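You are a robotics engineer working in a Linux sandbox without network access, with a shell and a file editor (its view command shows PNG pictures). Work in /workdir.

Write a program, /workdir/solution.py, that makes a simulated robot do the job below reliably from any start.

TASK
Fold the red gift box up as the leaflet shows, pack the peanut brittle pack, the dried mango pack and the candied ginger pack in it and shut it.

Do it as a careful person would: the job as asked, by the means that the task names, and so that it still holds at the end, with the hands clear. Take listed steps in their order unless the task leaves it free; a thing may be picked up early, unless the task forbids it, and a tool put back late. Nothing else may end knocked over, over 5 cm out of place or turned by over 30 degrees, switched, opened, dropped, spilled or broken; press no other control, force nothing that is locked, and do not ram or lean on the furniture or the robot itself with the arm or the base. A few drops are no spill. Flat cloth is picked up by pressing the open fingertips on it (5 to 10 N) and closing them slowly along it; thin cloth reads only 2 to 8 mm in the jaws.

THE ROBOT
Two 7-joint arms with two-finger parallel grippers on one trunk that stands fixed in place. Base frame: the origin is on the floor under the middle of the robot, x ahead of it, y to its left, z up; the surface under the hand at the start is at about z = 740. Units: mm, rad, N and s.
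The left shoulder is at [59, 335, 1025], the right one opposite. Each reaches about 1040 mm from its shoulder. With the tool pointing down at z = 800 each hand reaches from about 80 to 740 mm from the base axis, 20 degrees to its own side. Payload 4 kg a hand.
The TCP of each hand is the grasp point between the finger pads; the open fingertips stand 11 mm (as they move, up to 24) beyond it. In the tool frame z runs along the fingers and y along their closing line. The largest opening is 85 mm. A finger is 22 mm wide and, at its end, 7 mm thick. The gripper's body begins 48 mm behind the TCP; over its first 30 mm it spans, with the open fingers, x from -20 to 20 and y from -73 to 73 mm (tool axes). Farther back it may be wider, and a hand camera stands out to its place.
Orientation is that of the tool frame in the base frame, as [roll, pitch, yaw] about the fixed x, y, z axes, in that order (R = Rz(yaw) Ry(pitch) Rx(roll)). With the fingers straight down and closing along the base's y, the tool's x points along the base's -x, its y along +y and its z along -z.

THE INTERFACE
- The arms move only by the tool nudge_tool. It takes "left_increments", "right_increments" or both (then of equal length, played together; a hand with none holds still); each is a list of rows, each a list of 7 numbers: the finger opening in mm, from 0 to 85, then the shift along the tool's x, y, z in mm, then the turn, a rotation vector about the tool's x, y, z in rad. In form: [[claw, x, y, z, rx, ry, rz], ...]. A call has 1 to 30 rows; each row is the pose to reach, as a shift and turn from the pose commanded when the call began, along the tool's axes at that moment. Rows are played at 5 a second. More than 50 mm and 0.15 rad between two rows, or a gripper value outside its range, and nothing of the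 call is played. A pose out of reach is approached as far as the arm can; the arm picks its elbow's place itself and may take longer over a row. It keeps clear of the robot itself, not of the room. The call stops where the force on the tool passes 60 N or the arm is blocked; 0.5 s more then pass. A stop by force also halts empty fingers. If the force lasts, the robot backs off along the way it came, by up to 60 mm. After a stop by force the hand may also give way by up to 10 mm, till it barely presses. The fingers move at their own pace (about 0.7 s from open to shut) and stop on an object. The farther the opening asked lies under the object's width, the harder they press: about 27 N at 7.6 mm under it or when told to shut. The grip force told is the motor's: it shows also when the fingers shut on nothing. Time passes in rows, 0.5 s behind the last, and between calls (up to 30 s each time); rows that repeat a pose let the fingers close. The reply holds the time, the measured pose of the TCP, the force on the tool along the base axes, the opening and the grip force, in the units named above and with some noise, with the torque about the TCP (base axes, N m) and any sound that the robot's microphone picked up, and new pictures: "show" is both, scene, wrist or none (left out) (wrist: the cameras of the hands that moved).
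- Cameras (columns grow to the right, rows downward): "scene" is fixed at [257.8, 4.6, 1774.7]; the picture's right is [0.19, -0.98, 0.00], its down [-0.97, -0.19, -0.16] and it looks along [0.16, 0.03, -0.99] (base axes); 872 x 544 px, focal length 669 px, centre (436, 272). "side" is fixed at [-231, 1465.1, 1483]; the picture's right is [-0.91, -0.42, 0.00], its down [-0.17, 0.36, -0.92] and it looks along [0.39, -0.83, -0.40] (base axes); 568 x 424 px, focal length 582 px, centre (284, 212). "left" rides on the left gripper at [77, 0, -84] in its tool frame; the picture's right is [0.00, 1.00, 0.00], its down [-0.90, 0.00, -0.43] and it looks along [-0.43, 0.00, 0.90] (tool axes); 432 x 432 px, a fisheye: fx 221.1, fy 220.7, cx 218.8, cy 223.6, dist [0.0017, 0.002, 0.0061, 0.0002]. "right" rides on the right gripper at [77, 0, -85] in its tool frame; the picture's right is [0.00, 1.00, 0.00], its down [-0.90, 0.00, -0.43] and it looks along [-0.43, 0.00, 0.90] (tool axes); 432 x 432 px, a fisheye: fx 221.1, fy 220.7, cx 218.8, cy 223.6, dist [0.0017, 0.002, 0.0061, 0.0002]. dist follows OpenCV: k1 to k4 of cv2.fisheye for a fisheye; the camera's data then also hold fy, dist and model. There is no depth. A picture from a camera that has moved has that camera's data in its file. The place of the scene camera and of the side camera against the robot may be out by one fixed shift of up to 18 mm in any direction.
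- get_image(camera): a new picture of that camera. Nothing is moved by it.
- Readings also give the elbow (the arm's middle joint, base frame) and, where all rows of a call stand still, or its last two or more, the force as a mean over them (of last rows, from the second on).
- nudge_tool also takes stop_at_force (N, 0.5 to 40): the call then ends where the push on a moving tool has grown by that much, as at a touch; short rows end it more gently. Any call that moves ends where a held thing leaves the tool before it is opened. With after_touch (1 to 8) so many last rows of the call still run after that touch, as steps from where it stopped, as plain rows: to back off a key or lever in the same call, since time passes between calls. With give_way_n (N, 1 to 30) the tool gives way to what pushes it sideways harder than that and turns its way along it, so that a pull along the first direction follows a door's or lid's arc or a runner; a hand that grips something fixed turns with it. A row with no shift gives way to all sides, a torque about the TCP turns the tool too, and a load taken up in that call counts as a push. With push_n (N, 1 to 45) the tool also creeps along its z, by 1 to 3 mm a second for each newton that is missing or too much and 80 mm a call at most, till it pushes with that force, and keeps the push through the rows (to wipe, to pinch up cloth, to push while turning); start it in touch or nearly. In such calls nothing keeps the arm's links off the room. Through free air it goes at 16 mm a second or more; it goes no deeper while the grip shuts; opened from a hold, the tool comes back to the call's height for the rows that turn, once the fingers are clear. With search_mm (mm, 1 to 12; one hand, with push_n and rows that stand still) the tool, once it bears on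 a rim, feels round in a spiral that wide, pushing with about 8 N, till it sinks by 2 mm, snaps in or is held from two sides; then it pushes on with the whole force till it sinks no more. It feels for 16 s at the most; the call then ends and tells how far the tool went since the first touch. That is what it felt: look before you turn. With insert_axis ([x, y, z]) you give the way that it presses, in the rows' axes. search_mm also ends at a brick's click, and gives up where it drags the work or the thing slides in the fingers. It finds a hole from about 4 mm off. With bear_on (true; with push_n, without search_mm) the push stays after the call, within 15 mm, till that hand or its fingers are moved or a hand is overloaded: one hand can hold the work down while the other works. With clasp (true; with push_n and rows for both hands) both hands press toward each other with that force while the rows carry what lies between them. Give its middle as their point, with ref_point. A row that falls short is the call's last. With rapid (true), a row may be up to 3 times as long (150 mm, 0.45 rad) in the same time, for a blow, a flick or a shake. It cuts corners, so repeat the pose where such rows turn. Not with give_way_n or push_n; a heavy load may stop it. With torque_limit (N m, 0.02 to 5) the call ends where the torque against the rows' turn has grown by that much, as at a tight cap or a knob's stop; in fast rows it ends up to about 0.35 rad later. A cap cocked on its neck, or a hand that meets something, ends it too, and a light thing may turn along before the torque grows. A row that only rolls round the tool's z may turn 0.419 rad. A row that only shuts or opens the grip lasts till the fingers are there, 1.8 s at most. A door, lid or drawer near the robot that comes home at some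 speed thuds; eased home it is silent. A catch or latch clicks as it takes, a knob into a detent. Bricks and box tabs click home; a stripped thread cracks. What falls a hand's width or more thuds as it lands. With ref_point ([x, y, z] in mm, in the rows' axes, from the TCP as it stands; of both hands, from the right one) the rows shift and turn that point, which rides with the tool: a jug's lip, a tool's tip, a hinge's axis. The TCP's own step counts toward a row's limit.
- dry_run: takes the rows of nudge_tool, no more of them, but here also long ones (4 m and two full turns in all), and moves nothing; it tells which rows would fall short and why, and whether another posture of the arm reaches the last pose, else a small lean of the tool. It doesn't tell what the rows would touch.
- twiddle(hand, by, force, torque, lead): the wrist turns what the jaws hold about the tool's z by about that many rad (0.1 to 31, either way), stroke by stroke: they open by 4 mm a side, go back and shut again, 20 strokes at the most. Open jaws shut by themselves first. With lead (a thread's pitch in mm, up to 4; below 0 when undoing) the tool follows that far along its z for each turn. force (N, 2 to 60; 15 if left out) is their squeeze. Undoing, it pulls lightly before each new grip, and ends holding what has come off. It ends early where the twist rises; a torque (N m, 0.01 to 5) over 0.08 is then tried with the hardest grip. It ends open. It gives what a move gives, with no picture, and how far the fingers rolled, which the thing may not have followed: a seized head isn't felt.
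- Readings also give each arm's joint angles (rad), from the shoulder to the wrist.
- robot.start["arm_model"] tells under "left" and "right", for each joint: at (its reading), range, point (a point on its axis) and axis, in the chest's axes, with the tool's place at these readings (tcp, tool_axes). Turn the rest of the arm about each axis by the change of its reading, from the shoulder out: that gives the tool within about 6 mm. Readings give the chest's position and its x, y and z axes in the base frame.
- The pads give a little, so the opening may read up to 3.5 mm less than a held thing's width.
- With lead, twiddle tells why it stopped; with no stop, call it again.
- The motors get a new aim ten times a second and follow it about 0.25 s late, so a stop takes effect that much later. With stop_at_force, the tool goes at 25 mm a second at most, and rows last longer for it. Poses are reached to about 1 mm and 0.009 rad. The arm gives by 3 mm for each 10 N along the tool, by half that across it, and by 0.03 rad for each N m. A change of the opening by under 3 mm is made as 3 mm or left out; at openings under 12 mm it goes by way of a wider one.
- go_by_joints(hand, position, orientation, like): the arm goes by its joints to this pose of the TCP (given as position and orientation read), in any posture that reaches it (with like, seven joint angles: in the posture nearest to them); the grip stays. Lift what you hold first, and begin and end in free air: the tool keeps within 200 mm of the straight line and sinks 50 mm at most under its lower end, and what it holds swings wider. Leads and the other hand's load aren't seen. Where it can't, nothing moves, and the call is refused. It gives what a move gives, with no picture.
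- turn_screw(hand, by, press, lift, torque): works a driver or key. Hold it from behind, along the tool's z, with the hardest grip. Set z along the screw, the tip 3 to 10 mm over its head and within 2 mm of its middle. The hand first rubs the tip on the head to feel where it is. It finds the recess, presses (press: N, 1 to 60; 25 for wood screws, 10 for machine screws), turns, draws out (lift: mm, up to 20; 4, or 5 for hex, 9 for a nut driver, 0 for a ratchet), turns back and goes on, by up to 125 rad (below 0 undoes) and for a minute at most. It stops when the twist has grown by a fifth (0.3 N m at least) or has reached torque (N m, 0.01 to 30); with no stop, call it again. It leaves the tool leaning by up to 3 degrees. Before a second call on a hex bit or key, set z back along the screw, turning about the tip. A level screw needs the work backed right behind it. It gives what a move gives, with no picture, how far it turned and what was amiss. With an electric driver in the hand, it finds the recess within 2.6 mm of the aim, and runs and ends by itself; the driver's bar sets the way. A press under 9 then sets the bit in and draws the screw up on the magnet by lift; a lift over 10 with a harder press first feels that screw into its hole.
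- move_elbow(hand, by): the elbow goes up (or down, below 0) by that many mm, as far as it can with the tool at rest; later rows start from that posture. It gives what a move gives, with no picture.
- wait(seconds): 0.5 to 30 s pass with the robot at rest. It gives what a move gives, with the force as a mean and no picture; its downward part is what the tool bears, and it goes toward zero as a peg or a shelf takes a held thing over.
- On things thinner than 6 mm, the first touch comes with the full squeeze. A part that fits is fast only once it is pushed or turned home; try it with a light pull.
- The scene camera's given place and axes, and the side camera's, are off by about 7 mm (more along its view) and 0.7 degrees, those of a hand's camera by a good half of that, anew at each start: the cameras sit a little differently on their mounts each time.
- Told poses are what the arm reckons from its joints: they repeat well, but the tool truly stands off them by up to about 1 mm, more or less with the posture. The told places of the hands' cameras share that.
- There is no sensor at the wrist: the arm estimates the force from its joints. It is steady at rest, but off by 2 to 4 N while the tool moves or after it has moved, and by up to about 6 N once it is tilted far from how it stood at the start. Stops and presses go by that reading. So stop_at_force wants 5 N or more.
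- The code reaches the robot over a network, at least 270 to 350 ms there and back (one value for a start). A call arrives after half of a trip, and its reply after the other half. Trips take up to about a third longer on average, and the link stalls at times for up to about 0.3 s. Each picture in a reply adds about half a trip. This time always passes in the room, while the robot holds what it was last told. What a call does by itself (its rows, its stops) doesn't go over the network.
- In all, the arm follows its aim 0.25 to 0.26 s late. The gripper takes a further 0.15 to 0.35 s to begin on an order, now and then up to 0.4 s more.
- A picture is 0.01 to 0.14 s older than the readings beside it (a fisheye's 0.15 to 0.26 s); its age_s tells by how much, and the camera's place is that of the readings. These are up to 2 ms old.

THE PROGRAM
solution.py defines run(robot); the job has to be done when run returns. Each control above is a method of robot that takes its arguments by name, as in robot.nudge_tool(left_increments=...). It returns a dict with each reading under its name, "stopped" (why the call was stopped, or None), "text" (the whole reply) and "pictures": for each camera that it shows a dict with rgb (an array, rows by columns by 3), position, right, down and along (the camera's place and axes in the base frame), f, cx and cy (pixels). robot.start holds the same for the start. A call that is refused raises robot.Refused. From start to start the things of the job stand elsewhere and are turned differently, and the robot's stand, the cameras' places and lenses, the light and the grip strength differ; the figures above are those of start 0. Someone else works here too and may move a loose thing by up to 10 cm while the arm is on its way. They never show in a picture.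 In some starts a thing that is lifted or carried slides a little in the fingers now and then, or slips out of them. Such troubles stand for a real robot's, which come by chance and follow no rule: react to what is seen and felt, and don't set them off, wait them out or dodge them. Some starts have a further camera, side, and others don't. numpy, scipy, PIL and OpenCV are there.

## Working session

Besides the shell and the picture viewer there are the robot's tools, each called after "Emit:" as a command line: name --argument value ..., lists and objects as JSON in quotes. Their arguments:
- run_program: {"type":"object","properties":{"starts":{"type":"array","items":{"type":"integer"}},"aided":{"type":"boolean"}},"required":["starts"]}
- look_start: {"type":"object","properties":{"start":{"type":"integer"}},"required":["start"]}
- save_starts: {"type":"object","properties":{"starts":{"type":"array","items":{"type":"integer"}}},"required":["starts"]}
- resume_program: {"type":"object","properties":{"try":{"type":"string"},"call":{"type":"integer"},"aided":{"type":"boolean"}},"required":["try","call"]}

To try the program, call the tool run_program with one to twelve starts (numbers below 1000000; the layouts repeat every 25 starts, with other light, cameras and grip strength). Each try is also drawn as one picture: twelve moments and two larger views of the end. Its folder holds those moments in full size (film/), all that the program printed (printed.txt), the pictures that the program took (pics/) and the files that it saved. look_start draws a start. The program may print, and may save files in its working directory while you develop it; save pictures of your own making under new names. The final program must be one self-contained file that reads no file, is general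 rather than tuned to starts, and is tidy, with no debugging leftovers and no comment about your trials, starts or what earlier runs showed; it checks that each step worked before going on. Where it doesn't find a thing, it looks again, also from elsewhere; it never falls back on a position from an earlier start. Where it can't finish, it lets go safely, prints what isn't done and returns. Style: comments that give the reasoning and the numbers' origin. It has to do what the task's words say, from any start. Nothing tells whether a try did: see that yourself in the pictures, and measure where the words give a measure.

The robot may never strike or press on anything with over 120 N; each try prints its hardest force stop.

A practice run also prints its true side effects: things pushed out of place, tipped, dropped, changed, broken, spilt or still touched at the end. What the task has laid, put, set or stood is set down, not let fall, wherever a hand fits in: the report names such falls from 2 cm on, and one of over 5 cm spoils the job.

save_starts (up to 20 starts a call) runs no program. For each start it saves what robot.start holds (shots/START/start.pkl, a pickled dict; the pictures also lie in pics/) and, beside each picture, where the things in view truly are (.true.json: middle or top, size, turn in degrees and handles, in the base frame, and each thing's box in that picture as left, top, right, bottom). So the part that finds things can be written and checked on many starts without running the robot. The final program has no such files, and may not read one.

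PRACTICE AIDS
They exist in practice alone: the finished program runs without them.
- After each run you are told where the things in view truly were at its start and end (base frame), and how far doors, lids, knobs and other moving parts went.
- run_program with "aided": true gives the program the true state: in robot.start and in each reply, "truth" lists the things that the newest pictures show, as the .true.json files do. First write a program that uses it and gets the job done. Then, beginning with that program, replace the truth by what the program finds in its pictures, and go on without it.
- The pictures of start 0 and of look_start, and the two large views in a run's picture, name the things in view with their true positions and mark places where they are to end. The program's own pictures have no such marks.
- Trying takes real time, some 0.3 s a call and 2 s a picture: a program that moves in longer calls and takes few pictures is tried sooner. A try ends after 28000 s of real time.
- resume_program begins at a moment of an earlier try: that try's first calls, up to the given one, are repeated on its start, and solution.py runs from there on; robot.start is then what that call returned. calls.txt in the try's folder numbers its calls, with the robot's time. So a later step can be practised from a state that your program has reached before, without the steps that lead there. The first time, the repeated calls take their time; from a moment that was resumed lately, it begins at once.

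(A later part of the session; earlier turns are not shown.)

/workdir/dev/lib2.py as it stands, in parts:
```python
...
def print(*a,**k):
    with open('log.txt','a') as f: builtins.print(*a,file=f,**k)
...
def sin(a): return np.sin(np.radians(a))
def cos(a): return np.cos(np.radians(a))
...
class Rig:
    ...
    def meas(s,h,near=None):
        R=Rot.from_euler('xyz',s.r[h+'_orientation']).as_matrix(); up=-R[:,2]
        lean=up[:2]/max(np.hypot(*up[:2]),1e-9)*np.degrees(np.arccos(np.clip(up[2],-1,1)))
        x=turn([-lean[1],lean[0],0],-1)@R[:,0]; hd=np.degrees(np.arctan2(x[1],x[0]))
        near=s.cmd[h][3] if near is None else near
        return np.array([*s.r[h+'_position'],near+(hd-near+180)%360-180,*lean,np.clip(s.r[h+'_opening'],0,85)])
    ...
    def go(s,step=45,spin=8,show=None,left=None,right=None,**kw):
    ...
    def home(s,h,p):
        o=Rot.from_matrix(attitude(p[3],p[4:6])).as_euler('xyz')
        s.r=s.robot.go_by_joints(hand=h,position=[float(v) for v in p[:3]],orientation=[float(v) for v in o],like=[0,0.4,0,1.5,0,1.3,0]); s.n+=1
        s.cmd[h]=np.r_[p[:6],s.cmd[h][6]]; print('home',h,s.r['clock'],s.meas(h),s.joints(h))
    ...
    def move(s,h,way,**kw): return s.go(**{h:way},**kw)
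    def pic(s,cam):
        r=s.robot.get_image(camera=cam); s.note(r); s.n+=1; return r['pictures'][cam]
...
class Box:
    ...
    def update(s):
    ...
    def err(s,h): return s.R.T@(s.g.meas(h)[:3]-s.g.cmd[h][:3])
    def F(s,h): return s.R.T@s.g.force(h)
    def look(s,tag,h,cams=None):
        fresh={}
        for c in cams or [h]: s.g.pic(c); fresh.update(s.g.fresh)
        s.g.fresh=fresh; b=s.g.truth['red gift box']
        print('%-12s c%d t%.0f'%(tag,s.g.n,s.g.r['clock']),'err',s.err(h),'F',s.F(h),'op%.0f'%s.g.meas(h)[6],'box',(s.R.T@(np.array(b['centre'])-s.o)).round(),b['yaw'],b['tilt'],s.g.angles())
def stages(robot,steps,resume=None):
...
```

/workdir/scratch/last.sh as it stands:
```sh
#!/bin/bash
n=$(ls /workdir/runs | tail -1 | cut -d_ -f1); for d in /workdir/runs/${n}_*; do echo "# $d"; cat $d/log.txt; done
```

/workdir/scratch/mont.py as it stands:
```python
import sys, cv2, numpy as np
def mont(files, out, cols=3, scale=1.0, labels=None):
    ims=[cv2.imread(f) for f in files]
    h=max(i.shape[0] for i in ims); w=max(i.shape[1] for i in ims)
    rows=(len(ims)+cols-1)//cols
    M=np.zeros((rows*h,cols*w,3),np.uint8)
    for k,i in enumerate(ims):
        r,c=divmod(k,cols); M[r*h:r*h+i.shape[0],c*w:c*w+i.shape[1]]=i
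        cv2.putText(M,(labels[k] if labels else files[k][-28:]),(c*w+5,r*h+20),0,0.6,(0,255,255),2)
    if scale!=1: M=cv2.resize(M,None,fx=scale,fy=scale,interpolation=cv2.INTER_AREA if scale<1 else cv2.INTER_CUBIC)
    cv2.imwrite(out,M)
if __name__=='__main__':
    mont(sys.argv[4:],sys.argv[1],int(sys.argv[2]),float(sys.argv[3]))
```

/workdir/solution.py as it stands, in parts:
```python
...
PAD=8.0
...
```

```bash
cd /workdir
cat > dev/steps2.py <<'E'
TIP=6.5
def raised(g,h,z=880):
    p=g.cmd[h].copy(); p[2]=max(p[2],z); return p
def ready(g,B):
    g.home('left',np.array([450,300,1000,0,0,0,85.])); g.home('right',np.array([450,-200,1000,0,0,0,85.]))
def hold_way(B,h,x,y,lean=28,press=18):
    sg=1 if h=='left' else -1
    at=lambda dy,z:B.at((x,y+sg*dy,z+7*sin(lean)),0,(0,sg*lean))
    return [at(20,110),at(0,70),at(0,10)],[at(0.3*press,3-press)]*2
def let_go(g,B,h,away=40,z=880):
    sg=1 if h=='left' else -1
    a=g.cmd[h].copy(); a[2]+=22; a[:2]-=B.R[:2,1]*sg*5.4
    b=a.copy(); b[2]=z-30
    c=b.copy(); c[2]=z; c[:2]+=B.R[:2,1]*sg*away
    return [a,b,c]
def panel(B,hinge,out,heading):
    hinge=np.array([*hinge,0.]); out=np.array([*out,0.])
    return lambda u,z:B.at(hinge+out*u+UP*z,heading,(0,0),0,-out,TIP)
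def lift_edge(g,B,h,T,length,pre=9,first=55):
    arc=lambda a,r,dz=0:T(r*cos(a),dz+r*sin(a))
    g.move(h,[T(length+8,6),T(length+8,-0.5),T(length+8,-0.5),arc(0,length-3,-1.5),arc(0,length-pre,-2),arc(0,length-pre,-2)]+[arc(a,length-pre,-2) for a in range(5,first+1,5)]
       +[T(length-4,length*0.7),T(length+8,length*0.5),T(length+8,4)],step=12)
def fold_edge(g,B,h,T,length,top,tag):
    arc=lambda a,r,dz=0:T(r*cos(a),dz+r*sin(a))
    lift_edge(g,B,h,T,length)
    B.look(tag+' lift',h)
    r=length-9
    face=lambda a:T(r*cos(a)+1.5*sin(a),1.5+r*sin(a)-1.5*cos(a))
    g.move(h,[T(length-2,4)]+[arc(a,r+d) for a,d in ((15,2),(25,1),(35,0),(45,0),(55,0),(65,0),(77,0),(90,0))]+[face(a) for a in np.linspace(100,top,6)]+[face(top)],step=14)
    B.look(tag+' top',h)
    g.move(h,[face(a) for a in np.linspace(top,85,7)[1:]]+[T(22,r-2),T(26,75)],step=14)
    B.look(tag+' rest',h)
def far_side(g,B):
    a,b=hold_way(B,'right',-20,-30); T=panel(B,(91.5,25),(1,0),90)
    g.go(left=[T(56,120),T(56,20)],right=[B.at((0,-200,220),0,(0,-28))]+a)
    g.go(right=b)
    fold_edge(g,B,'left',T,48.2,155,'far')
def near_side(g,B):
    a,b=hold_way(B,'left',20,30); T=panel(B,(-91.5,-25),(-1,0),-90)
    g.go(right=let_go(g,B,'right',60),left=[B.at((60,60,120),0,(0,28))]*2+a)
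    g.go(left=b,right=[T(56,120),T(56,20)])
    B.look('hold','left',['scene']); B.update(); T=panel(B,(-91.5,-25),(-1,0),-90)
    fold_edge(g,B,'right',T,48.2,155,'near')
def fold_ear(g,B,h,sx,sy,top,r=44,z=12):
    lean=(-sx*6,sy*12); hd=90*sy
    def ear(a):
        n=np.array([sx*cos(a),sy*sin(a),0]); d=np.array([-sx*sin(a),sy*cos(a),0])
        return B.at(np.array([sx*92.5,sy*70.8,z])+d*r+n*(1.5+9*abs(cos(a))+11*abs(sin(a))),hd,lean)
    out=lambda z:B.at((sx*135,sy*114,z),hd,lean)
    g.move(h,[out(90),out(z)])
    g.move(h,[ear(a) for a in np.linspace(0,top,13)]+[ear(top)],step=25); B.look('ear top',h)
    up=ear(50); up[2]+=75
    g.move(h,[ear(a) for a in np.linspace(top,50,8)]+[up],step=30); B.look('ear rest',h)
def back_ears(g,B):
    for sx in (-1,1): fold_ear(g,B,'right',sx,-1,145)
def front_ears(g,B):
    a,b=hold_way(B,'right',0,-25)
    g.go(left=let_go(g,B,'left',70),right=[B.at((40,-110,120),0,(0,-28))]*2+a)
    g.go(right=b,left=[B.at((135,114,100),90,(-6,12))])
    B.look('hold','right',['scene']); B.update()
    for sx in (1,-1): fold_ear(g,B,'left',sx,1,145)
def chain(alpha,phi,r,skin=1.5):
    """point (y,z) on the inner wall's outer face, r from its crease"""
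    d=lambda a:np.array([cos(a),sin(a)])
    return np.array([74.1,1.5])+48.1*d(alpha)+7*d(alpha+phi/2)+r*d(alpha+phi)+skin*d(alpha+phi-90)
def front_lift(g,B):
    h='left'; T=panel(B,(0,125.5),(0,1),0)
    g.move(h,[T(58,80),T(58,20)]); B.look('front',h,['scene']); B.update(); T=panel(B,(0,125.5),(0,1),0)
    lift_edge(g,B,h,T,50,8,60); B.look('rest',h)
def front_over(g,B):
    h='left'
    T=lambda y,z,lean=0:B.at((0,y,z),0,(0,lean),0,(0,-1),TIP)
    g.move(h,[T(174,4),T(170,10),T(165,18),T(158,27),T(149,37),T(138,48),T(126,60)],step=14); B.look('curl',h,[h,'right'])
    g.move(h,[T(*chain(a,p,32)) for a,p in ((45,50),(55,52),(66,55),(78,58),(88,62))],step=14); B.look('up',h,[h,'right'])
    g.move(h,[T(*chain(a,p,32)) for a,p in ((90,75),(90,90))],step=14); B.look('over',h,[h,'right'])
    g.move(h,[T(*chain(a,p,32)) for a,p in ((90,105),(90,120))],step=14); B.look('over2',h,[h,'right'])
    g.move(h,[T(*chain(a,p,34)) for a,p in ((90,105),(85,90),(75,75),(60,60),(45,50))]+[T(140,90)],step=14); B.look('rest',h,[h,'right'])
E
cat > dev/e4.py <<'E'
def run(robot):
    stages(robot,[ready,far_side,near_side,back_ears,front_ears,front_lift,front_over])
E
cat dev/lib2.py dev/steps2.py dev/e4.py > solution.py; python3 -c "import solution"
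```

```text
(no output)
```

Emit:
run_program --starts '[3]' --aided true

```text
start 3: the program ran to its end; ended at 144 s after 61 calls; force stops 0; side effects: gift box is still touched; picture: runs/014_start3/film.png
truly, at the start (base frame, mm): red gift box middle [492.0, 104.0, 741.0], turned 179.0 degrees; peanut brittle pack middle [470.0, -300.0, 758.0], turned -119.0 degrees; red gift box inside top [492.0, 102.0, 743.0], turned 179.0 degrees; dried mango pack middle [539.0, -338.0, 758.0], turned -119.0 degrees; candied ginger pack middle [607.0, -376.0, 758.0], turned -119.0 degrees; sweets board middle [539.0, -338.0, 744.0], turned -119.0 degrees; red gift box lid flap middle [486.0, -175.0, 741.0], turned to 0.0 degrees (shut 90.0, open 0.0); red gift box left lid wing middle [593.0, -92.0, 741.0], turned to 0.0 degrees (shut 90.0, open 0.0); red gift box lid middle [488.0, -87.0, 741.0], turned to -0.0 degrees (shut 90.0, open 0.0); red gift box right side middle [377.0, 107.0, 741.0], turned to 0.0 degrees (shut 90.0, open 0.0); red gift box back wall middle [490.0, 6.0, 741.0], turned to -0.0 degrees (shut 90.0, open 0.0); red gift box front wall middle [495.0, 202.0, 741.0], turned to -0.0 degrees (shut 90.0, open 0.0); red gift box right back ear middle [375.0, 9.0, 741.0], turned to 0.0 degrees (shut 90.0, open 0.0); red gift box right front ear middle [379.0, 207.0, 741.0], turned to -0.0 degrees (shut 90.0, open 0.0); red gift box wall top middle [495.0, 230.0, 741.0], turned to -0.0 degrees (shut 90.0, open 0.0); red gift box right lid wing middle [383.0, -88.0, 741.0], turned to 0.0 degrees (shut 90.0, open 0.0)
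truly, at the end (base frame, mm): red gift box middle [495.0, 104.0, 741.0], turned -180.0 degrees; peanut brittle pack middle [470.0, -300.0, 758.0], turned -119.0 degrees; red gift box inside top [495.0, 102.0, 743.0], turned -180.0 degrees; dried mango pack middle [539.0, -338.0, 758.0], turned -119.0 degrees; candied ginger pack middle [607.0, -376.0, 758.0], turned -119.0 degrees; red gift box back wall middle [496.0, 6.0, 742.0], turned to 0.0 degrees (shut 90.0, open 0.0); red gift box left back ear middle [569.0, 25.0, 772.0], turned to 72.2 degrees (shut 90.0, open 0.0); red gift box inner wall middle [495.0, 253.0, 757.0], turned to 10.0 degrees (shut 90.0, open 0.0); red gift box left side middle [594.0, 104.0, 765.0], turned to 73.2 degrees (shut 90.0, open 0.0); red gift box wall top middle [495.0, 230.0, 744.0], turned to 19.4 degrees (shut 90.0, open 0.0); red gift box right side middle [380.0, 104.0, 742.0], turned to 0.3 degrees (shut 90.0, open 0.0); red gift box front wall middle [495.0, 202.0, 742.0], turned to 1.4 degrees (shut 90.0, open 0.0); red gift box left front ear middle [567.0, 183.0, 773.0], turned to 74.1 degrees (shut 90.0, open 0.0); red gift box right back ear middle [380.0, 6.0, 742.0], turned to 0.0 degrees (shut 90.0, open 0.0); red gift box lid middle [496.0, -87.0, 742.0], turned to -0.0 degrees (shut 90.0, open 0.0); red gift box right front ear middle [380.0, 204.0, 742.0], turned to 0.0 degrees (shut 90.0, open 0.0)
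truly, parts that move: red gift box lid flap turns from 90 (shut) to 0 (open) degrees: 0 at the start, 0 to 0 on the way, 0 at the end; red gift box left lid wing turns from 90 (shut) to 0 (open) degrees: 0 at the start, 0 to 0 on the way, 0 at the end; red gift box lid turns from 90 (shut) to 0 (open) degrees: -0 at the start, -0 to -0 on the way, -0 at the end; red gift box right side turns from 90 (shut) to 0 (open) degrees: 0 at the start, 0 to 0.3 on the way, 0.3 at the end; red gift box back wall turns from 90 (shut) to 0 (open) degrees: -0 at the start, -0 to -0 on the way, 0 at the end; red gift box front wall turns from 90 (shut) to 0 (open) degrees: -0 at the start, -0 to 16.2 on the way, 1.4 at the end; red gift box right back ear turns from 90 (shut) to 0 (open) degrees: 0 at the start, 0 to 0 on the way, 0 at the end; red gift box right front ear turns from 90 (shut) to 0 (open) degrees: -0 at the start, -0 to -0 on the way, 0 at the end
```

```bash
/workdir/scratch/last.sh
```

```text
# /workdir/runs/014_start3
== ready after call 0 18:38:11
home left 8.5 [ 450.3  300.1 1000.1   -0.2   -0.2   -0.2   85. ] [-0.1, 0.3, -0.2, 1.7, 0.1, 1.2, -0.1]
home right 17.8 [ 449.9 -199.8 1000.2    0.    -0.     0.2   85. ] [0.3, 0.3, -0.0, 1.7, 0.0, 1.2, -0.3]
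== far_side after call 2 18:38:36
far lift     c6 t29 err [-0.6 -0.2  0.4] F [-1.  -0.6  0.3] op0 box [-0. -0.  1.] 179.0 0 Fs=19
far top      c8 t33 err [3.7 0.5 6.8] F [5.2 1.3 7.8] op0 box [-0.  1.  1.] 179.0 0 Fbe=-12 Ffe=-12 Fs=141
far rest     c10 t37 err [-0.5  0.6  0.1] F [-0.2 -0.6 -2. ] op0 box [-0.  1.  1.] 179.0 0 Fs=74
== near_side after call 10 18:39:27
hold         c13 t47 err [ 0.6 -3.5 14.8] F [-6.1 -0.8 29.9] op0 box [-0. -0.  1.] 179.0 0 Fs=74
near lift    c15 t53 err [-0.  -0.1 -0.2] F [ 0.9 -1.2  0.5] op0 box [3. 1. 1.] 180.0 0 Fs=74
near top     c17 t58 err [-0.7 -0.1  0.1] F [ 1.1 -0.8  2.3] op0 box [3. 1. 1.] 180.0 0 Fs=74
near rest    c19 t62 err [ 0.3 -0.2 -0.2] F [ 2.7 -0.2  0.9] op0 box [3. 1. 1.] 180.0 0 Fs=74
== back_ears after call 19 18:40:40
ear top      c22 t69 err [-0.5  0.6  0.4] F [ 3.1 -1.6  0.9] op0 box [3. 1. 1.] 180.0 0 Fs=74
ear rest     c24 t72 err [0.2 0.3 0.2] F [ 2.1 -1.5  0.3] op0 box [3. 1. 1.] 180.0 0 Fs=74
ear top      c27 t80 err [-0.1  0.3 -0.1] F [ 0.6 -2.2  0.3] op0 box [3. 1. 1.] 180.0 0 Fbe=136 Fs=75
ear rest     c29 t83 err [-1.1  0.1  0.2] F [ 1.5 -1.   1.2] op0 box [3. 1. 1.] 180.0 0 Fbe=72 Fs=71
== front_ears after call 29 18:41:45
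hold         c32 t92 err [ 0.2  4.3 14.8] F [-2.1 -1.4 26.5] op0 box [2. 1. 1.] 180.0 0 Fbe=72 Fs=71
ear top      c35 t98 err [-0.5  0.2  0.2] F [-1.8  1.4 -0.8] op0 box [ 0. -0.  1.] 180.0 0 Fbe=72 Ffe=139 Fs=75
ear rest     c37 t103 err [ 0.4  0.3 -0.1] F [-0.8  0.4 -2.4] op0 box [ 0. -0.  1.] -180.0 0 Fbe=72 Ffe=74 Fs=73
ear top      c40 t110 err [-0.1 -0.5  0.9] F [ 0.5  1.2 -1.5] op0 box [ 0. -0.  1.] -180.0 0 Fbe=72 Ffe=74 Fs=73
ear rest     c42 t114 err [-0.1  0.2 -0.6] F [ 0.4  0.1 -1.2] op0 box [ 0. -0.  1.] -180.0 0 Fbe=72 Ffe=74 Fs=73
== front_lift after call 42 18:43:04
front        c44 t120 err [0.3 0.7 1.1] F [-0.5  0.1 -1.4] op0 box [ 1. -0.  1.] -180.0 0 Fbe=72 Ffe=74 Fs=73
rest         c46 t126 err [-0.2  0.6  0.4] F [0.3 0.6 1.1] op0 box [ 0. -1.  1.] -180.0 0 iw=6 Fbe=72 Ffe=74 Fs=73 wt=7
== front_over after call 46 18:43:37
curl         c49 t129 err [-0.2  2.4  0.5] F [-0.4  3.5 -1.9] op0 box [ 0. -1.  1.] -180.0 0 fw=16 iw=28 Fbe=72 Ffe=74 Fs=73 wt=45
up           c52 t133 err [ 0.2 -0.3  1. ] F [-0.5  0.7 -1.1] op0 box [ 0. -1.  1.] -180.0 0 iw=10 Fbe=72 Ffe=74 Fs=73 wt=19
over         c55 t136 err [-0.2  0.1  0.2] F [ 0.2 -0.9  0.5] op0 box [ 0. -1.  1.] -180.0 0 iw=10 Fbe=72 Ffe=74 Fs=73 wt=19
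over2        c58 t138 err [-0.2  0.3  0.2] F [ 0.6 -1.3 -1.4] op0 box [ 0. -1.  1.] -180.0 0 iw=10 Fbe=72 Ffe=74 Fs=73 wt=19
rest         c61 t143 err [-0.3  0.3  0.5] F [ 0.9 -2.2 -1.5] op0 box [ 0. -1.  1.] -180.0 0 iw=10 Fbe=72 Ffe=74 Fs=73 wt=19
== end after call 61 18:44:38
```

```bash
cd /workdir; python3 - <<'E'
s=open('dev/steps2.py').read()
a=s.index('def lift_edge'); b=s.index('def fold_edge')
s=s[:a]+'''def lift_edge(g,B,h,T,length,pre=7,first=55):
    out=T(1,0)[:3]-T(0,0)[:3]; u=length-pre-1
    g.move(h,[T(length+8,6),T(length+8,-0.5),T(length+8,-0.5),T(length-3,-1.5),T(u,-2),T(u,-2)],step=12)
    for k in range(3):
        give=(g.meas(h)[:3]-g.cmd[h][:3])@out; print('   give %.1f edge %.1f'%(give,u+give-length),B.err(h),B.F(h))
        if give>pre-1: break
        u-=pre-give+1; g.move(h,[T(u,-2)]*2)
    d=u+give-length; r=length-give
    g.move(h,[T(d+r*cos(a),-2+r*sin(a)) for a in range(5,first+1,5)]+[T(d+length-4,length*0.7),T(d+length+8,length*0.5),T(d+length+8,2)],step=12)
    return d
'''+s[b:]
s=s.replace("a,b=hold_way(B,'right',0,-25)","a,b=hold_way(B,'right',0,-48)")
s=s.replace("lift_edge(g,B,h,T,50,8,60)","lift_edge(g,B,h,T,50,6,65)")
a=s.index('def front_over')
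s=s[:a]+'''def front_curl(g,B):
    h='left'
    T=lambda y,z,lean=0:B.at((0,y,z),0,(0,lean),0,(0,-1),TIP)
    edge=lambda a,p:T(*(chain(a,p,46.3)-[0,13]))
    g.move(h,[T(176,1.5)]+[edge(a,p) for a,p in ((2,19),(8,23),(14,27),(20,31),(28,36),(36,41),(44,46))],step=14); B.look('curl',h,[h,'right'])
    g.move(h,[T(*chain(a,p,33)) for a,p in ((52,51),(60,56),(70,62),(80,72))],step=14); B.look('up',h,[h,'right'])
    g.move(h,[T(*chain(a,p,33)) for a,p in ((70,62),(58,48),(46,35),(36,25))]+[T(160,65)],step=14); B.look('rest',h,[h,'right'])
def front_over(g,B):
    h='left'
    U=lambda y,z,lean=55,w=45:B.at((0,y,z),0,(0,lean),w,(0,-1))
    P=lambda y,z,lean,w:B.at((0,y,z),0,(0,lean),w,(0,1))
    g.move(h,[U(165,90),U(150,66),U(140,66)]); B.look('before',h,[h,'right'])
    g.move(h,[U(*chain(a,p,32)) for a,p in ((39,28),(45,37),(50,45),(54,52),(58,60),(65,70))],step=14); B.look('push',h,[h,'right'])
    g.move(h,[P(88,35,55,45),P(76,32,55,45)],step=8); B.look('wall up',h,[h,'right'])
    g.move(h,[P(75.5,32,40,42),P(75.5,31,25,39)]); B.look('lean25',h,[h,'right'])
    g.move(h,[P(75.5,30,12,36),P(75.5,29,0,33),P(75.5,29,0,33)]); B.look('lean0',h,[h,'right'])
    g.move(h,[P(75.5,27,0,w) for w in (28,28,24,24,20,20,20)]); B.look('w20',h,[h,'right'])
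    g.move(h,[P(75.5,22,0,w) for w in (16,16,13,13,13)]); B.look('w13',h,[h,'right'])
    g.move(h,[B.at((0,70.6,22),0,(0,0),6)]*5); B.look('w6',h,[h,'right'])
    g.move(h,[B.at((0,70.6,22),0,(0,0),40)]*4); B.look('open',h,[h,'right'])
'''
open('dev/steps2.py','w').write(s)
E
cat > dev/e4.py <<'E'
def run(robot):
    stages(robot,[ready,far_side,near_side,back_ears,front_ears,front_lift,front_curl,front_over],('014_start3','near_side'))
E
cat dev/lib2.py dev/steps2.py dev/e4.py > solution.py; python3 -c "import solution"; sed -n 8,12p runs/014_start3/calls.txt
```

```text
8 33.6 s get_image
9 36.8 s nudge_tool
10 37.1 s get_image
11 42.3 s nudge_tool
12 46.7 s nudge_tool
```

Emit:
resume_program --try "014_start3" --call 10 --aided true

```text
start 3: the program ran to its end; ended at 166 s after 74 calls; force stops 0; side effects: gift box is still touched; gift box inner is still touched; picture: runs/015_start3/film.png
truly, at the start (base frame, mm): red gift box middle [492.0, 104.0, 741.0], turned 179.0 degrees; peanut brittle pack middle [470.0, -300.0, 758.0], turned -119.0 degrees; red gift box inside top [492.0, 102.0, 743.0], turned 179.0 degrees; dried mango pack middle [539.0, -338.0, 758.0], turned -119.0 degrees; candied ginger pack middle [607.0, -376.0, 758.0], turned -119.0 degrees; sweets board middle [539.0, -338.0, 744.0], turned -119.0 degrees; red gift box lid flap middle [486.0, -175.0, 741.0], turned to 0.0 degrees (shut 90.0, open 0.0); red gift box left lid wing middle [593.0, -92.0, 741.0], turned to 0.0 degrees (shut 90.0, open 0.0); red gift box lid middle [488.0, -87.0, 741.0], turned to -0.0 degrees (shut 90.0, open 0.0); red gift box right side middle [377.0, 107.0, 741.0], turned to 0.0 degrees (shut 90.0, open 0.0); red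 gift box back wall middle [490.0, 6.0, 741.0], turned to -0.0 degrees (shut 90.0, open 0.0); red gift box front wall middle [495.0, 202.0, 741.0], turned to -0.0 degrees (shut 90.0, open 0.0); red gift box right back ear middle [375.0, 9.0, 741.0], turned to 0.0 degrees (shut 90.0, open 0.0); red gift box right front ear middle [379.0, 207.0, 741.0], turned to -0.0 degrees (shut 90.0, open 0.0); red gift box wall top middle [495.0, 230.0, 741.0], turned to -0.0 degrees (shut 90.0, open 0.0); red gift box right lid wing middle [383.0, -88.0, 741.0], turned to 0.0 degrees (shut 90.0, open 0.0)
truly, at the end (base frame, mm): red gift box middle [496.0, 104.0, 741.0], turned -180.0 degrees; peanut brittle pack middle [470.0, -300.0, 758.0], turned -119.0 degrees; red gift box inside top [496.0, 102.0, 743.0], turned -180.0 degrees; dried mango pack middle [539.0, -338.0, 758.0], turned -119.0 degrees; candied ginger pack middle [607.0, -376.0, 758.0], turned -119.0 degrees; red gift box wall top middle [495.0, 188.0, 786.0], turned to 133.2 degrees (shut 90.0, open 0.0); red gift box inner wall middle [495.0, 166.0, 770.0], turned to 11.1 degrees (shut 90.0, open 0.0); red gift box front wall middle [495.0, 184.0, 765.0], turned to 74.3 degrees (shut 90.0, open 0.0); red gift box back wall middle [496.0, 6.0, 742.0], turned to 0.0 degrees (shut 90.0, open 0.0); red gift box left back ear middle [577.0, 25.0, 775.0], turned to 72.1 degrees (shut 90.0, open 0.0); red gift box left front ear middle [589.0, 148.0, 768.0], turned to 158.0 degrees (shut 90.0, open 0.0); red gift box left side middle [599.0, 104.0, 763.0], turned to 60.5 degrees (shut 90.0, open 0.0); red gift box right back ear middle [381.0, 6.0, 742.0], turned to 0.0 degrees (shut 90.0, open 0.0); red gift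 box right front ear middle [380.0, 203.0, 742.0], turned to 0.0 degrees (shut 90.0, open 0.0); red gift box right side middle [380.0, 103.0, 742.0], turned to 0.1 degrees (shut 90.0, open 0.0); red gift box lid middle [497.0, -87.0, 742.0], turned to -0.0 degrees (shut 90.0, open 0.0)
truly, parts that move: red gift box lid flap turns from 90 (shut) to 0 (open) degrees: 0 at the start, 0 to 0 on the way, 0 at the end; red gift box left lid wing turns from 90 (shut) to 0 (open) degrees: 0 at the start, 0 to 0 on the way, 0 at the end; red gift box lid turns from 90 (shut) to 0 (open) degrees: -0 at the start, -0 to -0 on the way, -0 at the end; red gift box right side turns from 90 (shut) to 0 (open) degrees: 0 at the start, 0 to 0.1 on the way, 0.1 at the end; red gift box back wall turns from 90 (shut) to 0 (open) degrees: -0 at the start, -0 to -0 on the way, 0 at the end; red gift box front wall turns from 90 (shut) to 0 (open) degrees: -0 at the start, -0 to 110 on the way, 74.3 at the end; red gift box right back ear turns from 90 (shut) to 0 (open) degrees: 0 at the start, 0 to 0 on the way, 0 at the end; red gift box right front ear turns from 90 (shut) to 0 (open) degrees: -0 at the start, -0 to -0 on the way, 0 at the end
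```

```bash
/workdir/scratch/last.sh
```

```text
# /workdir/runs/015_start3
== near_side after call 10 18:48:55
hold         c13 t47 err [ 0.8 -3.6 14.8] F [-6.1 -0.8 29.9] op0 box [-0. -0.  1.] 179.0 0 Fs=74
   give 8.3 edge 0.3 [-8.3  0.3  0.9] [-8.8 -3.1  6.3]
near lift    c16 t54 err [-0.2 -0.3  0.3] F [ 1.6 -1.5  0.6] op0 box [2. 1. 1.] 180.0 0 Fs=74
near top     c18 t58 err [-0.2  0.   0.1] F [ 2.7 -0.2  1. ] op0 box [2. 1. 1.] 180.0 0 Fs=74
near rest    c20 t62 err [-0.5 -0.4  0.7] F [ 2.4 -0.6  0.4] op0 box [3. 1. 1.] 180.0 0 Fs=74
== back_ears after call 20 18:50:07
ear top      c23 t68 err [-0.9  0.1 -0.2] F [ 2.4 -1.2  1.2] op0 box [3. 1. 1.] 180.0 0 Fs=74
ear rest     c25 t73 err [ 0.3 -0.  -0.3] F [ 2.3 -1.5  2. ] op0 box [3. 1. 1.] 180.0 0 Fs=74
ear top      c28 t79 err [-0.3  0.1 -0.7] F [ 0.6 -1.3  0.5] op0 box [3. 1. 1.] 180.0 0 Fbe=136 Fs=75
ear rest     c30 t83 err [-0.1  0.1 -0.2] F [ 1.6 -1.4  1.1] op0 box [3. 1. 1.] 180.0 0 Fbe=72 Fs=72
== front_ears after call 30 18:51:08
hold         c33 t92 err [ 1.2  4.1 14.8] F [-1.3 -0.8 26. ] op0 box [2. 1. 1.] 180.0 0 Fbe=72 Fs=72
ear top      c36 t98 err [-0.8  0.4  0.1] F [-1.1  0.9 -1. ] op0 box [ 0. -0.  1.] 180.0 0 Fbe=72 Ffe=138 Fs=76
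ear rest     c38 t102 err [ 0.3 -0.2 -0.2] F [ 0.4 -0.5 -2.1] op0 box [ 0. -0.  1.] 180.0 0 Fbe=72 Ffe=74 Fs=73
ear top      c41 t111 err [ 0.3  0.5 -0.1] F [ 0.1 -0.2 -0.9] op0 box [ 1. -0.  1.] -180.0 0 Fbe=72 Ffe=74 Fs=73
ear rest     c43 t114 err [-0.6  0.1  0.1] F [ 0.4 -0.  -2.1] op0 box [ 1. -0.  1.] -180.0 0 Fbe=72 Ffe=74 Fs=73
== front_lift after call 43 18:52:28
front        c45 t119 err [-0.3  0.1 -0.4] F [-0.5 -0.1  0. ] op0 box [ 1. -0.  1.] -180.0 0 Fbe=72 Ffe=74 Fs=73
   give 5.1 edge -1.9 [0.9 5.1 2.1] [-1.2  9.4  3.9]
rest         c48 t126 err [ 0.4  0.2 -0.5] F [-0.7  0.2 -0.2] op0 box [ 0. -1.  1.] -180.0 0 iw=6 Fbe=72 Ffe=74 Fs=73 wt=11
== front_curl after call 48 18:53:00
curl         c51 t130 err [0.2 0.1 0.7] F [-0.2  3.1 -0.4] op0 box [ 0. -1.  1.] -180.0 0 fw=47 iw=18 Fbe=72 Ffe=74 Fs=73 wt=27
up           c54 t134 err [-0.2 -0.3  0.9] F [0.3 1.8 2.2] op0 box [ 0. -1.  1.] -180.0 0 fw=93 iw=16 Fbe=72 Ffe=102 Fs=70 wt=25
rest         c57 t137 err [ 0.7 -0.1 -0.3] F [-0.6 -2.1 -1.3] op0 box [ 0. -1.  1.] -180.0 0 fw=47 iw=8 Fbe=72 Ffe=74 Fs=70 wt=12
== front_over after call 57 18:53:31
before       c60 t141 err [-0.3 -0.   0.1] F [ 0.   2.8 -2.4] op45 box [ 0. -1.  1.] -180.0 0 fw=47 iw=8 Fbe=72 Ffe=74 Fs=70 wt=12
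push         c63 t144 err [0.  0.4 0.5] F [ 0.9  4.2 -1.6] op45 box [ 0. -1.  1.] -180.0 0 fw=85 iw=9 Fbe=72 Ffe=88 Fs=69 wt=15
wall up      c66 t147 err [0.1 0.6 0. ] F [ 1.1  6.6 -0.2] op45 box [ 0. -1.  1.] -180.0 0 fw=100 iw=12 Fbe=72 Ffe=119 Fs=67 wt=21
lean25       c69 t150 err [ 0.3 -1.   3.5] F [-0.3  0.8  7. ] op40 box [ 0. -1.  1.] -180.0 0 fw=109 iw=18 Fbe=72 Ffe=150 Fs=62 wt=49
lean0        c72 t153 err [ 0.4 -2.6  3.3] F [-0.8 -1.7  4.5] op33 box [ 0. -1.  1.] -180.0 0 fw=110 iw=16 Fbe=72 Ffe=172 Fs=60 wt=102
w20          c75 t156 err [ 0.5 -0.8  1.8] F [ 0.6 -1.9  2.6] op20 box [ 1. -1.  1.] -180.0 0 fw=89 iw=14 Fbe=72 Ffe=166 Fs=60 wt=129
w13          c78 t159 err [ 0.5 -2.5  4.6] F [-1.2 -3.2  8.1] op18 box [ 1. -1.  1.] -180.0 0 fw=88 iw=12 Fbe=72 Ffe=164 Fs=60 wt=137
w6           c81 t162 err [ 0.5 -3.4  4.4] F [-1.3 -5.2  7.5] op18 box [ 1. -1.  1.] -180.0 0 fw=87 iw=7 Fbe=72 Ffe=164 Fs=60 wt=142
open         c84 t165 err [-0.4 -0.3  0.6] F [-0.9 -2.1  1.2] op40 box [ 1. -1.  1.] -180.0 0 fw=74 iw=11 Fbe=72 Ffe=158 Fs=60 wt=133
== end after call 84 18:54:57
```

```bash
cd /workdir
cat > dev/e6.py <<'E'
def pad_panel(B,hinge,out,heading,op=40,lean=8):
    hinge=np.array([*hinge,0.]); out=np.array([*out,0.])
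    return lambda u,z:B.at(hinge+out*u+UP*(z+7*sin(lean)),heading,out[:2]*lean,op,out)
def near(g,B):
    h='right'
    a,b=hold_way(B,'left',20,30); T=pad_panel(B,(-91.5,-25),(-1,0),-90)
    g.go(left=a,right=[T(56,120),T(56,20)])
    g.go(left=b)
    d=lift_edge(g,B,h,T,48.2); B.look('lift',h); B.update()
    T=pad_panel(B,(-91.5,-25),(-1,0),-90,60,0)
    face=lambda a,r,dz=0:T(r*cos(a)+1.5*sin(a),dz+1.5+r*sin(a)-1.5*cos(a))
    g.move(h,[T(56,5),T(46,5)]+[face(a,38) for a in (15,25,35,45,55,65,75,85)],step=14)
    seq=[(92,22),(105,22),(120,22),(105,22),(92,22),(105,22),(120,22)]
    g.move(h,[T(20,38),T(20,22)],step=14)
    res=[]
    for dz in (0,70):
        g.move(h,[T(20,22+dz)]*2)
        for a,r in seq:
            g.move(h,[face(a,r,dz)]*5); res.append(np.r_[B.F(h),B.err(h)])
            if dz==0: g.pic(h); res[-1]=np.r_[res[-1],g.fresh['right side']['now']]
        g.move(h,[T(20,22+dz)]*2)
        if dz==0: B.look('rest',h)
    for i,(a,r) in enumerate(seq):
        dF=res[i][:3]-res[i+len(seq)][:3]; an=res[i][6]
        print(a,an,'dF',dF,'derr',res[i][3:6]-res[i+len(seq)][3:6],'M %.3f'%((-dF[0]*sin(an)-dF[2]*cos(an))*r/1000))
def press(g,B):
    h='right'; T=panel(B,(-91.5,0),(-1,0),-90)
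    face=lambda a,r:T(r*cos(a)+1.5*sin(a),1.5+r*sin(a)-1.5*cos(a))
    g.move(h,[T(40,80)]*4+[T(40,40)])
    for z in (14,8,3,-2):
        g.move(h,[face(a,39) for a in (80,90,105,120)]+[T(-34,32),T(-44,24),T(-47,z),T(-47,z),T(-47,z)],step=10); B.look('press %d'%z,h)
        g.move(h,[T(-44,24),T(-34,32)]+[face(a,39) for a in (120,105,90,80)]+[T(40,40)],step=10); B.look('rest',h)
def run(robot):
    stages(robot,[ready,near,press])
E
cat dev/lib2.py dev/steps2.py dev/e6.py > solution.py; python3 -c "import solution"; P=runs/015_start3/pics; ls $P | grep png | tr '\n' ' '
```

```text
016_left.png 020_scene.png 024_right.png 026_right.png 029_right.png 033_right.png 035_right.png 039_right.png 042_right.png 046_scene.png 050_left.png 052_left.png 056_left.png 059_left.png 061_scene.png 065_left.png 067_left.png 068_right.png 071_left.png 072_right.png 074_left.png 075_right.png 078_left.png 079_right.png 081_left.png 082_right.png 084_left.png 085_right.png 088_left.png 089_right.png 091_left.png 092_right.png 094_left.png 095_right.png 098_left.png 099_right.png 101_left.png 102_right.png 104_left.png 105_right.png 
```

Emit:
run_program --starts '[3]' --aided true

```text
start 3: the program ran to its end; ended at 111 s after 52 calls; force stops 0; side effects: gift box is still touched; picture: runs/016_start3/film.png
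truly, at the start (base frame, mm): red gift box middle [492.0, 104.0, 741.0], turned 179.0 degrees; peanut brittle pack middle [470.0, -300.0, 758.0], turned -119.0 degrees; red gift box inside top [492.0, 102.0, 743.0], turned 179.0 degrees; dried mango pack middle [539.0, -338.0, 758.0], turned -119.0 degrees; candied ginger pack middle [607.0, -376.0, 758.0], turned -119.0 degrees; sweets board middle [539.0, -338.0, 744.0], turned -119.0 degrees; red gift box lid flap middle [486.0, -175.0, 741.0], turned to 0.0 degrees (shut 90.0, open 0.0); red gift box left lid wing middle [593.0, -92.0, 741.0], turned to 0.0 degrees (shut 90.0, open 0.0); red gift box lid middle [488.0, -87.0, 741.0], turned to -0.0 degrees (shut 90.0, open 0.0); red gift box right side middle [377.0, 107.0, 741.0], turned to 0.0 degrees (shut 90.0, open 0.0); red gift box back wall middle [490.0, 6.0, 741.0], turned to -0.0 degrees (shut 90.0, open 0.0); red gift box front wall middle [495.0, 202.0, 741.0], turned to -0.0 degrees (shut 90.0, open 0.0); red gift box right back ear middle [375.0, 9.0, 741.0], turned to 0.0 degrees (shut 90.0, open 0.0); red gift box right front ear middle [379.0, 207.0, 741.0], turned to -0.0 degrees (shut 90.0, open 0.0); red gift box wall top middle [495.0, 230.0, 741.0], turned to -0.0 degrees (shut 90.0, open 0.0); red gift box right lid wing middle [383.0, -88.0, 741.0], turned to 0.0 degrees (shut 90.0, open 0.0)
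truly, at the end (base frame, mm): red gift box middle [495.0, 105.0, 741.0], turned 179.0 degrees; peanut brittle pack middle [470.0, -300.0, 758.0], turned -119.0 degrees; red gift box inside top [495.0, 103.0, 743.0], turned 179.0 degrees; dried mango pack middle [539.0, -338.0, 758.0], turned -119.0 degrees; candied ginger pack middle [607.0, -376.0, 758.0], turned -119.0 degrees; red gift box front wall middle [497.0, 203.0, 742.0], turned to 0.0 degrees (shut 90.0, open 0.0); red gift box right side middle [380.0, 107.0, 742.0], turned to 0.1 degrees (shut 90.0, open 0.0); red gift box wall top middle [497.0, 231.0, 742.0], turned to -0.0 degrees (shut 90.0, open 0.0); red gift box left side middle [611.0, 103.0, 742.0], turned to 0.0 degrees (shut 90.0, open 0.0); red gift box left front ear middle [612.0, 203.0, 742.0], turned to 0.0 degrees (shut 90.0, open 0.0); red gift box inner wall middle [497.0, 258.0, 742.0], turned to -0.0 degrees (shut 90.0, open 0.0); red gift box right back ear middle [379.0, 9.0, 742.0], turned to 0.0 degrees (shut 90.0, open 0.0); red gift box right front ear middle [381.0, 206.0, 742.0], turned to -0.0 degrees (shut 90.0, open 0.0); red gift box back wall middle [494.0, 7.0, 741.0], turned to 0.0 degrees (shut 90.0, open 0.0); red gift box left back ear middle [610.0, 6.0, 742.0], turned to 0.0 degrees (shut 90.0, open 0.0); red gift box right lid wing middle [388.0, -88.0, 742.0], turned to -0.0 degrees (shut 90.0, open 0.0)
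truly, parts that move: red gift box lid flap turns from 90 (shut) to 0 (open) degrees: 0 at the start, 0 to 0 on the way, 0 at the end; red gift box left lid wing turns from 90 (shut) to 0 (open) degrees: 0 at the start, 0 to 0 on the way, 0 at the end; red gift box lid turns from 90 (shut) to 0 (open) degrees: -0 at the start, -0 to -0 on the way, -0 at the end; red gift box right side turns from 90 (shut) to 0 (open) degrees: 0 at the start, 0 to 0.1 on the way, 0.1 at the end; red gift box back wall turns from 90 (shut) to 0 (open) degrees: -0 at the start, -0 to -0 on the way, 0 at the end; red gift box front wall turns from 90 (shut) to 0 (open) degrees: -0 at the start, -0 to -0 on the way, 0 at the end; red gift box right back ear turns from 90 (shut) to 0 (open) degrees: 0 at the start, 0 to 0 on the way, 0 at the end; red gift box right front ear turns from 90 (shut) to 0 (open) degrees: -0 at the start, -0 to -0 on the way, -0 at the end
```

```bash
/workdir/scratch/last.sh
```

```text
# /workdir/runs/016_start3
== ready after call 0 18:58:59
home left 8.5 [ 450.3  300.1 1000.1   -0.2   -0.2   -0.2   85. ] [-0.1, 0.3, -0.2, 1.7, 0.1, 1.2, -0.1]
home right 17.8 [ 449.9 -199.8 1000.2    0.    -0.     0.2   85. ] [0.3, 0.3, -0.0, 1.7, 0.0, 1.2, -0.3]
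== near after call 2 18:59:27
   give 8.0 edge 0.0 [-8.   0.3  1.2] [-9.6 -2.   5.7]
lift         c7 t30 err [-0.6 -0.5 -0. ] F [ 1.2 -0.7  2.2] op40 box [3. 1. 1.] 179.0 0 
rest         c26 t54 err [-0.1  0.1  0.3] F [ 2.5 -0.8  0.6] op60 box [0. 0. 1.] 179.0 0 
92 0.1 dF [-1.4 -1.   0.1] derr [-0.3 -0.5  0.1] M -0.002
105 0.1 dF [ 0.6 -0.4 -1.3] derr [-1.3 -0.5  1.1] M 0.029
120 0.1 dF [-1.1  0.3  0.3] derr [-0.5 -0.2  0.4] M -0.007
105 0.1 dF [-0.5  0.1  0.5] derr [-0.6 -0.   0.2] M -0.011
92 0.1 dF [ 0.4 -0.2  1. ] derr [-0.5 -0.3  0.7] M -0.022
105 0.1 dF [0.8 0.2 0.4] derr [-0.7 -0.1  0.2] M -0.009
120 0.1 dF [-1.  -0.2  0.8] derr [-0.9 -0.1  0.9] M -0.018
== press after call 35 19:01:49
press 14     c38 t77 err [ 0.6 -0.3 -0.7] F [ 1.8 -1.2  0.1] op0 box [0. 0. 1.] 179.0 0 
rest         c40 t82 err [ 0.2 -0.  -0.5] F [1.9 0.3 1. ] op0 box [0. 0. 1.] 179.0 0 
press 8      c42 t86 err [ 0.5  0.1 -0.5] F [ 2.1 -1.4  1.1] op0 box [0. 0. 1.] 179.0 0 
rest         c44 t91 err [-0.   0.1 -0.2] F [ 2.3 -1.   0.7] op0 box [0. 0. 1.] 179.0 0 
press 3      c46 t96 err [ 0.5 -0.1 -0.1] F [ 1.6 -1.2  2.2] op0 box [0. 0. 1.] 179.0 0 
rest         c48 t101 err [ 0.1  0.1 -0.1] F [ 2.4 -1.   1.4] op0 box [0. 0. 1.] 179.0 0 
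press -2     c50 t106 err [-0.4 -0.6  4.7] F [-0.8 -3.  10.9] op0 box [0. 0. 1.] 179.0 0 
rest         c52 t111 err [ 0.1 -0.1  0.8] F [ 2.7 -0.8  1.8] op0 box [0. 0. 1.] 179.0 0 
== end after call 52 19:03:55
```

```bash
cd /workdir; P=runs/016_start3/pics; ls $P | grep png | head -8 | tr '\n' ' '; python3 scratch/mont.py scratch/a.png 2 1.0 $P/000_scene.png $(ls $P/*right.png | sed -n 2p)
```

```text
000_left.png 000_right.png 000_scene.png 000_side.png 011_right.png 017_right.png 020_right.png 022_right.png 
```

View /workdir/scratch/a.png

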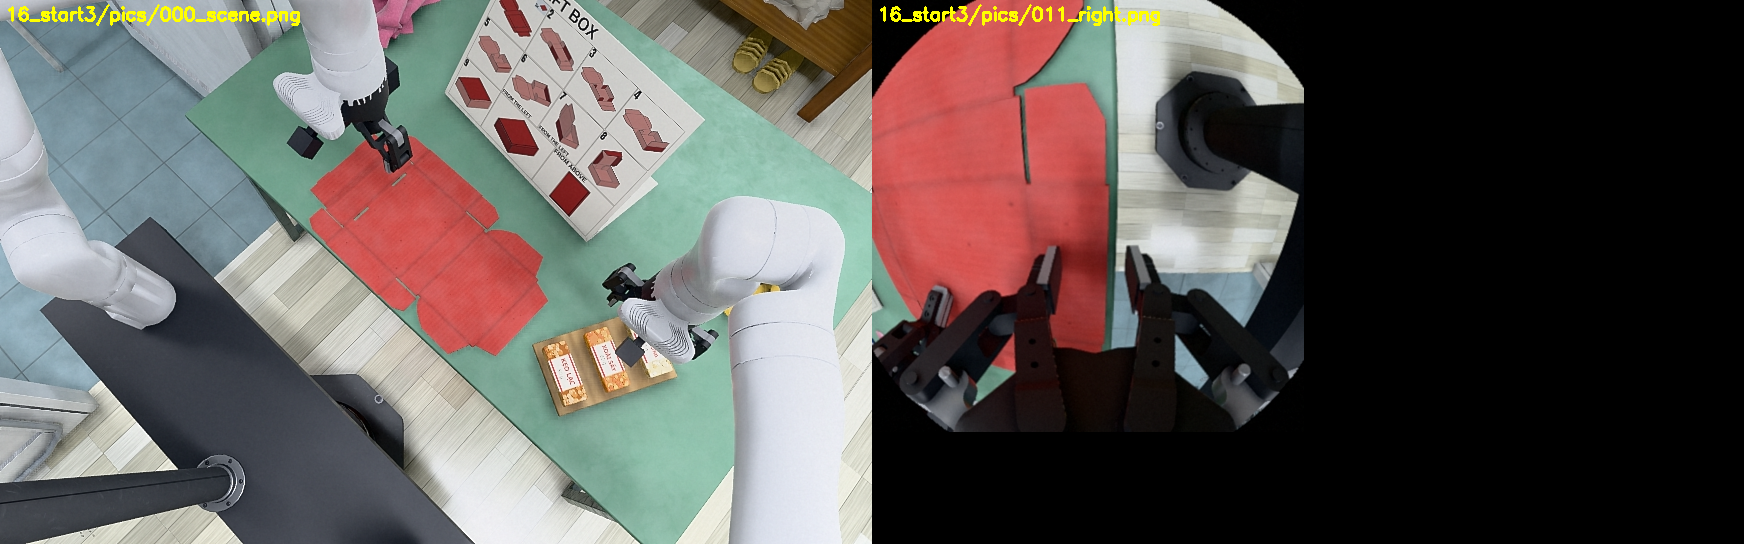

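```bash
cd /workdir
python3 - <<'E'
s=open('dev/e6.py').read()
s=s.replace("h='right'","h='left'").replace("hold_way(B,'left',20,30)","hold_way(B,'right',-25,-40)").replace("(-91.5,-25),(-1,0),-90","(91.5,25),(1,0),90").replace("(-91.5,0),(-1,0),-90","(91.5,10),(1,0),90")
s=s.replace("g.go(left=a,right=[T(56,120),T(56,20)])","g.go(right=a,left=[T(56,120),T(56,20)])").replace("g.go(left=b)","g.go(right=b)").replace("right side","left side").replace("(-dF[0]*sin(an)-dF[2]","(dF[0]*sin(an)-dF[2]")
open('dev/e6.py','w').write(s)
E
cat dev/lib2.py dev/steps2.py dev/e6.py > solution.py
```

```text
(no output)
```

Emit:
run_program --starts '[3]' --aided true

```text
start 3: the program ran to its end; ended at 110 s after 52 calls; force stops 0; side effects: gift box is still touched; picture: runs/017_start3/film.png
truly, at the start (base frame, mm): red gift box middle [492.0, 104.0, 741.0], turned 179.0 degrees; peanut brittle pack middle [470.0, -300.0, 758.0], turned -119.0 degrees; red gift box inside top [492.0, 102.0, 743.0], turned 179.0 degrees; dried mango pack middle [539.0, -338.0, 758.0], turned -119.0 degrees; candied ginger pack middle [607.0, -376.0, 758.0], turned -119.0 degrees; sweets board middle [539.0, -338.0, 744.0], turned -119.0 degrees; red gift box lid flap middle [486.0, -175.0, 741.0], turned to 0.0 degrees (shut 90.0, open 0.0); red gift box left lid wing middle [593.0, -92.0, 741.0], turned to 0.0 degrees (shut 90.0, open 0.0); red gift box lid middle [488.0, -87.0, 741.0], turned to -0.0 degrees (shut 90.0, open 0.0); red gift box right side middle [377.0, 107.0, 741.0], turned to 0.0 degrees (shut 90.0, open 0.0); red gift box back wall middle [490.0, 6.0, 741.0], turned to -0.0 degrees (shut 90.0, open 0.0); red gift box front wall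 middle [495.0, 202.0, 741.0], turned to -0.0 degrees (shut 90.0, open 0.0); red gift box right back ear middle [375.0, 9.0, 741.0], turned to 0.0 degrees (shut 90.0, open 0.0); red gift box right front ear middle [379.0, 207.0, 741.0], turned to -0.0 degrees (shut 90.0, open 0.0); red gift box wall top middle [495.0, 230.0, 741.0], turned to -0.0 degrees (shut 90.0, open 0.0); red gift box right lid wing middle [383.0, -88.0, 741.0], turned to 0.0 degrees (shut 90.0, open 0.0)
truly, at the end (base frame, mm): red gift box middle [493.0, 105.0, 741.0], turned 180.0 degrees; peanut brittle pack middle [470.0, -300.0, 758.0], turned -119.0 degrees; red gift box inside top [493.0, 103.0, 743.0], turned 180.0 degrees; dried mango pack middle [539.0, -338.0, 758.0], turned -119.0 degrees; candied ginger pack middle [607.0, -376.0, 758.0], turned -119.0 degrees; red gift box back wall middle [493.0, 7.0, 741.0], turned to 0.0 degrees (shut 90.0, open 0.0); red gift box left side middle [587.0, 105.0, 766.0], turned to 83.2 degrees (shut 90.0, open 0.0); red gift box left front ear middle [608.0, 196.0, 763.0], turned to -43.5 degrees (shut 90.0, open 0.0); red gift box right back ear middle [377.0, 8.0, 742.0], turned to 0.0 degrees (shut 90.0, open 0.0); red gift box right side middle [377.0, 106.0, 742.0], turned to 0.0 degrees (shut 90.0, open 0.0); red gift box left back ear middle [605.0, 14.0, 763.0], turned to -43.6 degrees (shut 90.0, open 0.0); red gift box lid middle [492.0, -86.0, 742.0], turned to -0.0 degrees (shut 90.0, open 0.0); red gift box front wall middle [494.0, 203.0, 742.0], turned to -0.0 degrees (shut 90.0, open 0.0); red gift box right lid wing middle [387.0, -88.0, 742.0], turned to 0.0 degrees (shut 90.0, open 0.0); red gift box right front ear middle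 [378.0, 206.0, 742.0], turned to -0.0 degrees (shut 90.0, open 0.0); red gift box wall top middle [494.0, 231.0, 742.0], turned to -0.0 degrees (shut 90.0, open 0.0)
truly, parts that move: red gift box lid flap turns from 90 (shut) to 0 (open) degrees: 0 at the start, 0 to 0 on the way, 0 at the end; red gift box left lid wing turns from 90 (shut) to 0 (open) degrees: 0 at the start, 0 to 0 on the way, 0 at the end; red gift box lid turns from 90 (shut) to 0 (open) degrees: -0 at the start, -0 to -0 on the way, -0 at the end; red gift box right side turns from 90 (shut) to 0 (open) degrees: 0 at the start, 0 to 0 on the way, 0 at the end; red gift box back wall turns from 90 (shut) to 0 (open) degrees: -0 at the start, -0 to -0 on the way, 0 at the end; red gift box front wall turns from 90 (shut) to 0 (open) degrees: -0 at the start, -0 to -0 on the way, -0 at the end; red gift box right back ear turns from 90 (shut) to 0 (open) degrees: 0 at the start, 0 to 0 on the way, 0 at the end; red gift box right front ear turns from 90 (shut) to 0 (open) degrees: -0 at the start, -0 to -0 on the way, -0 at the end
```

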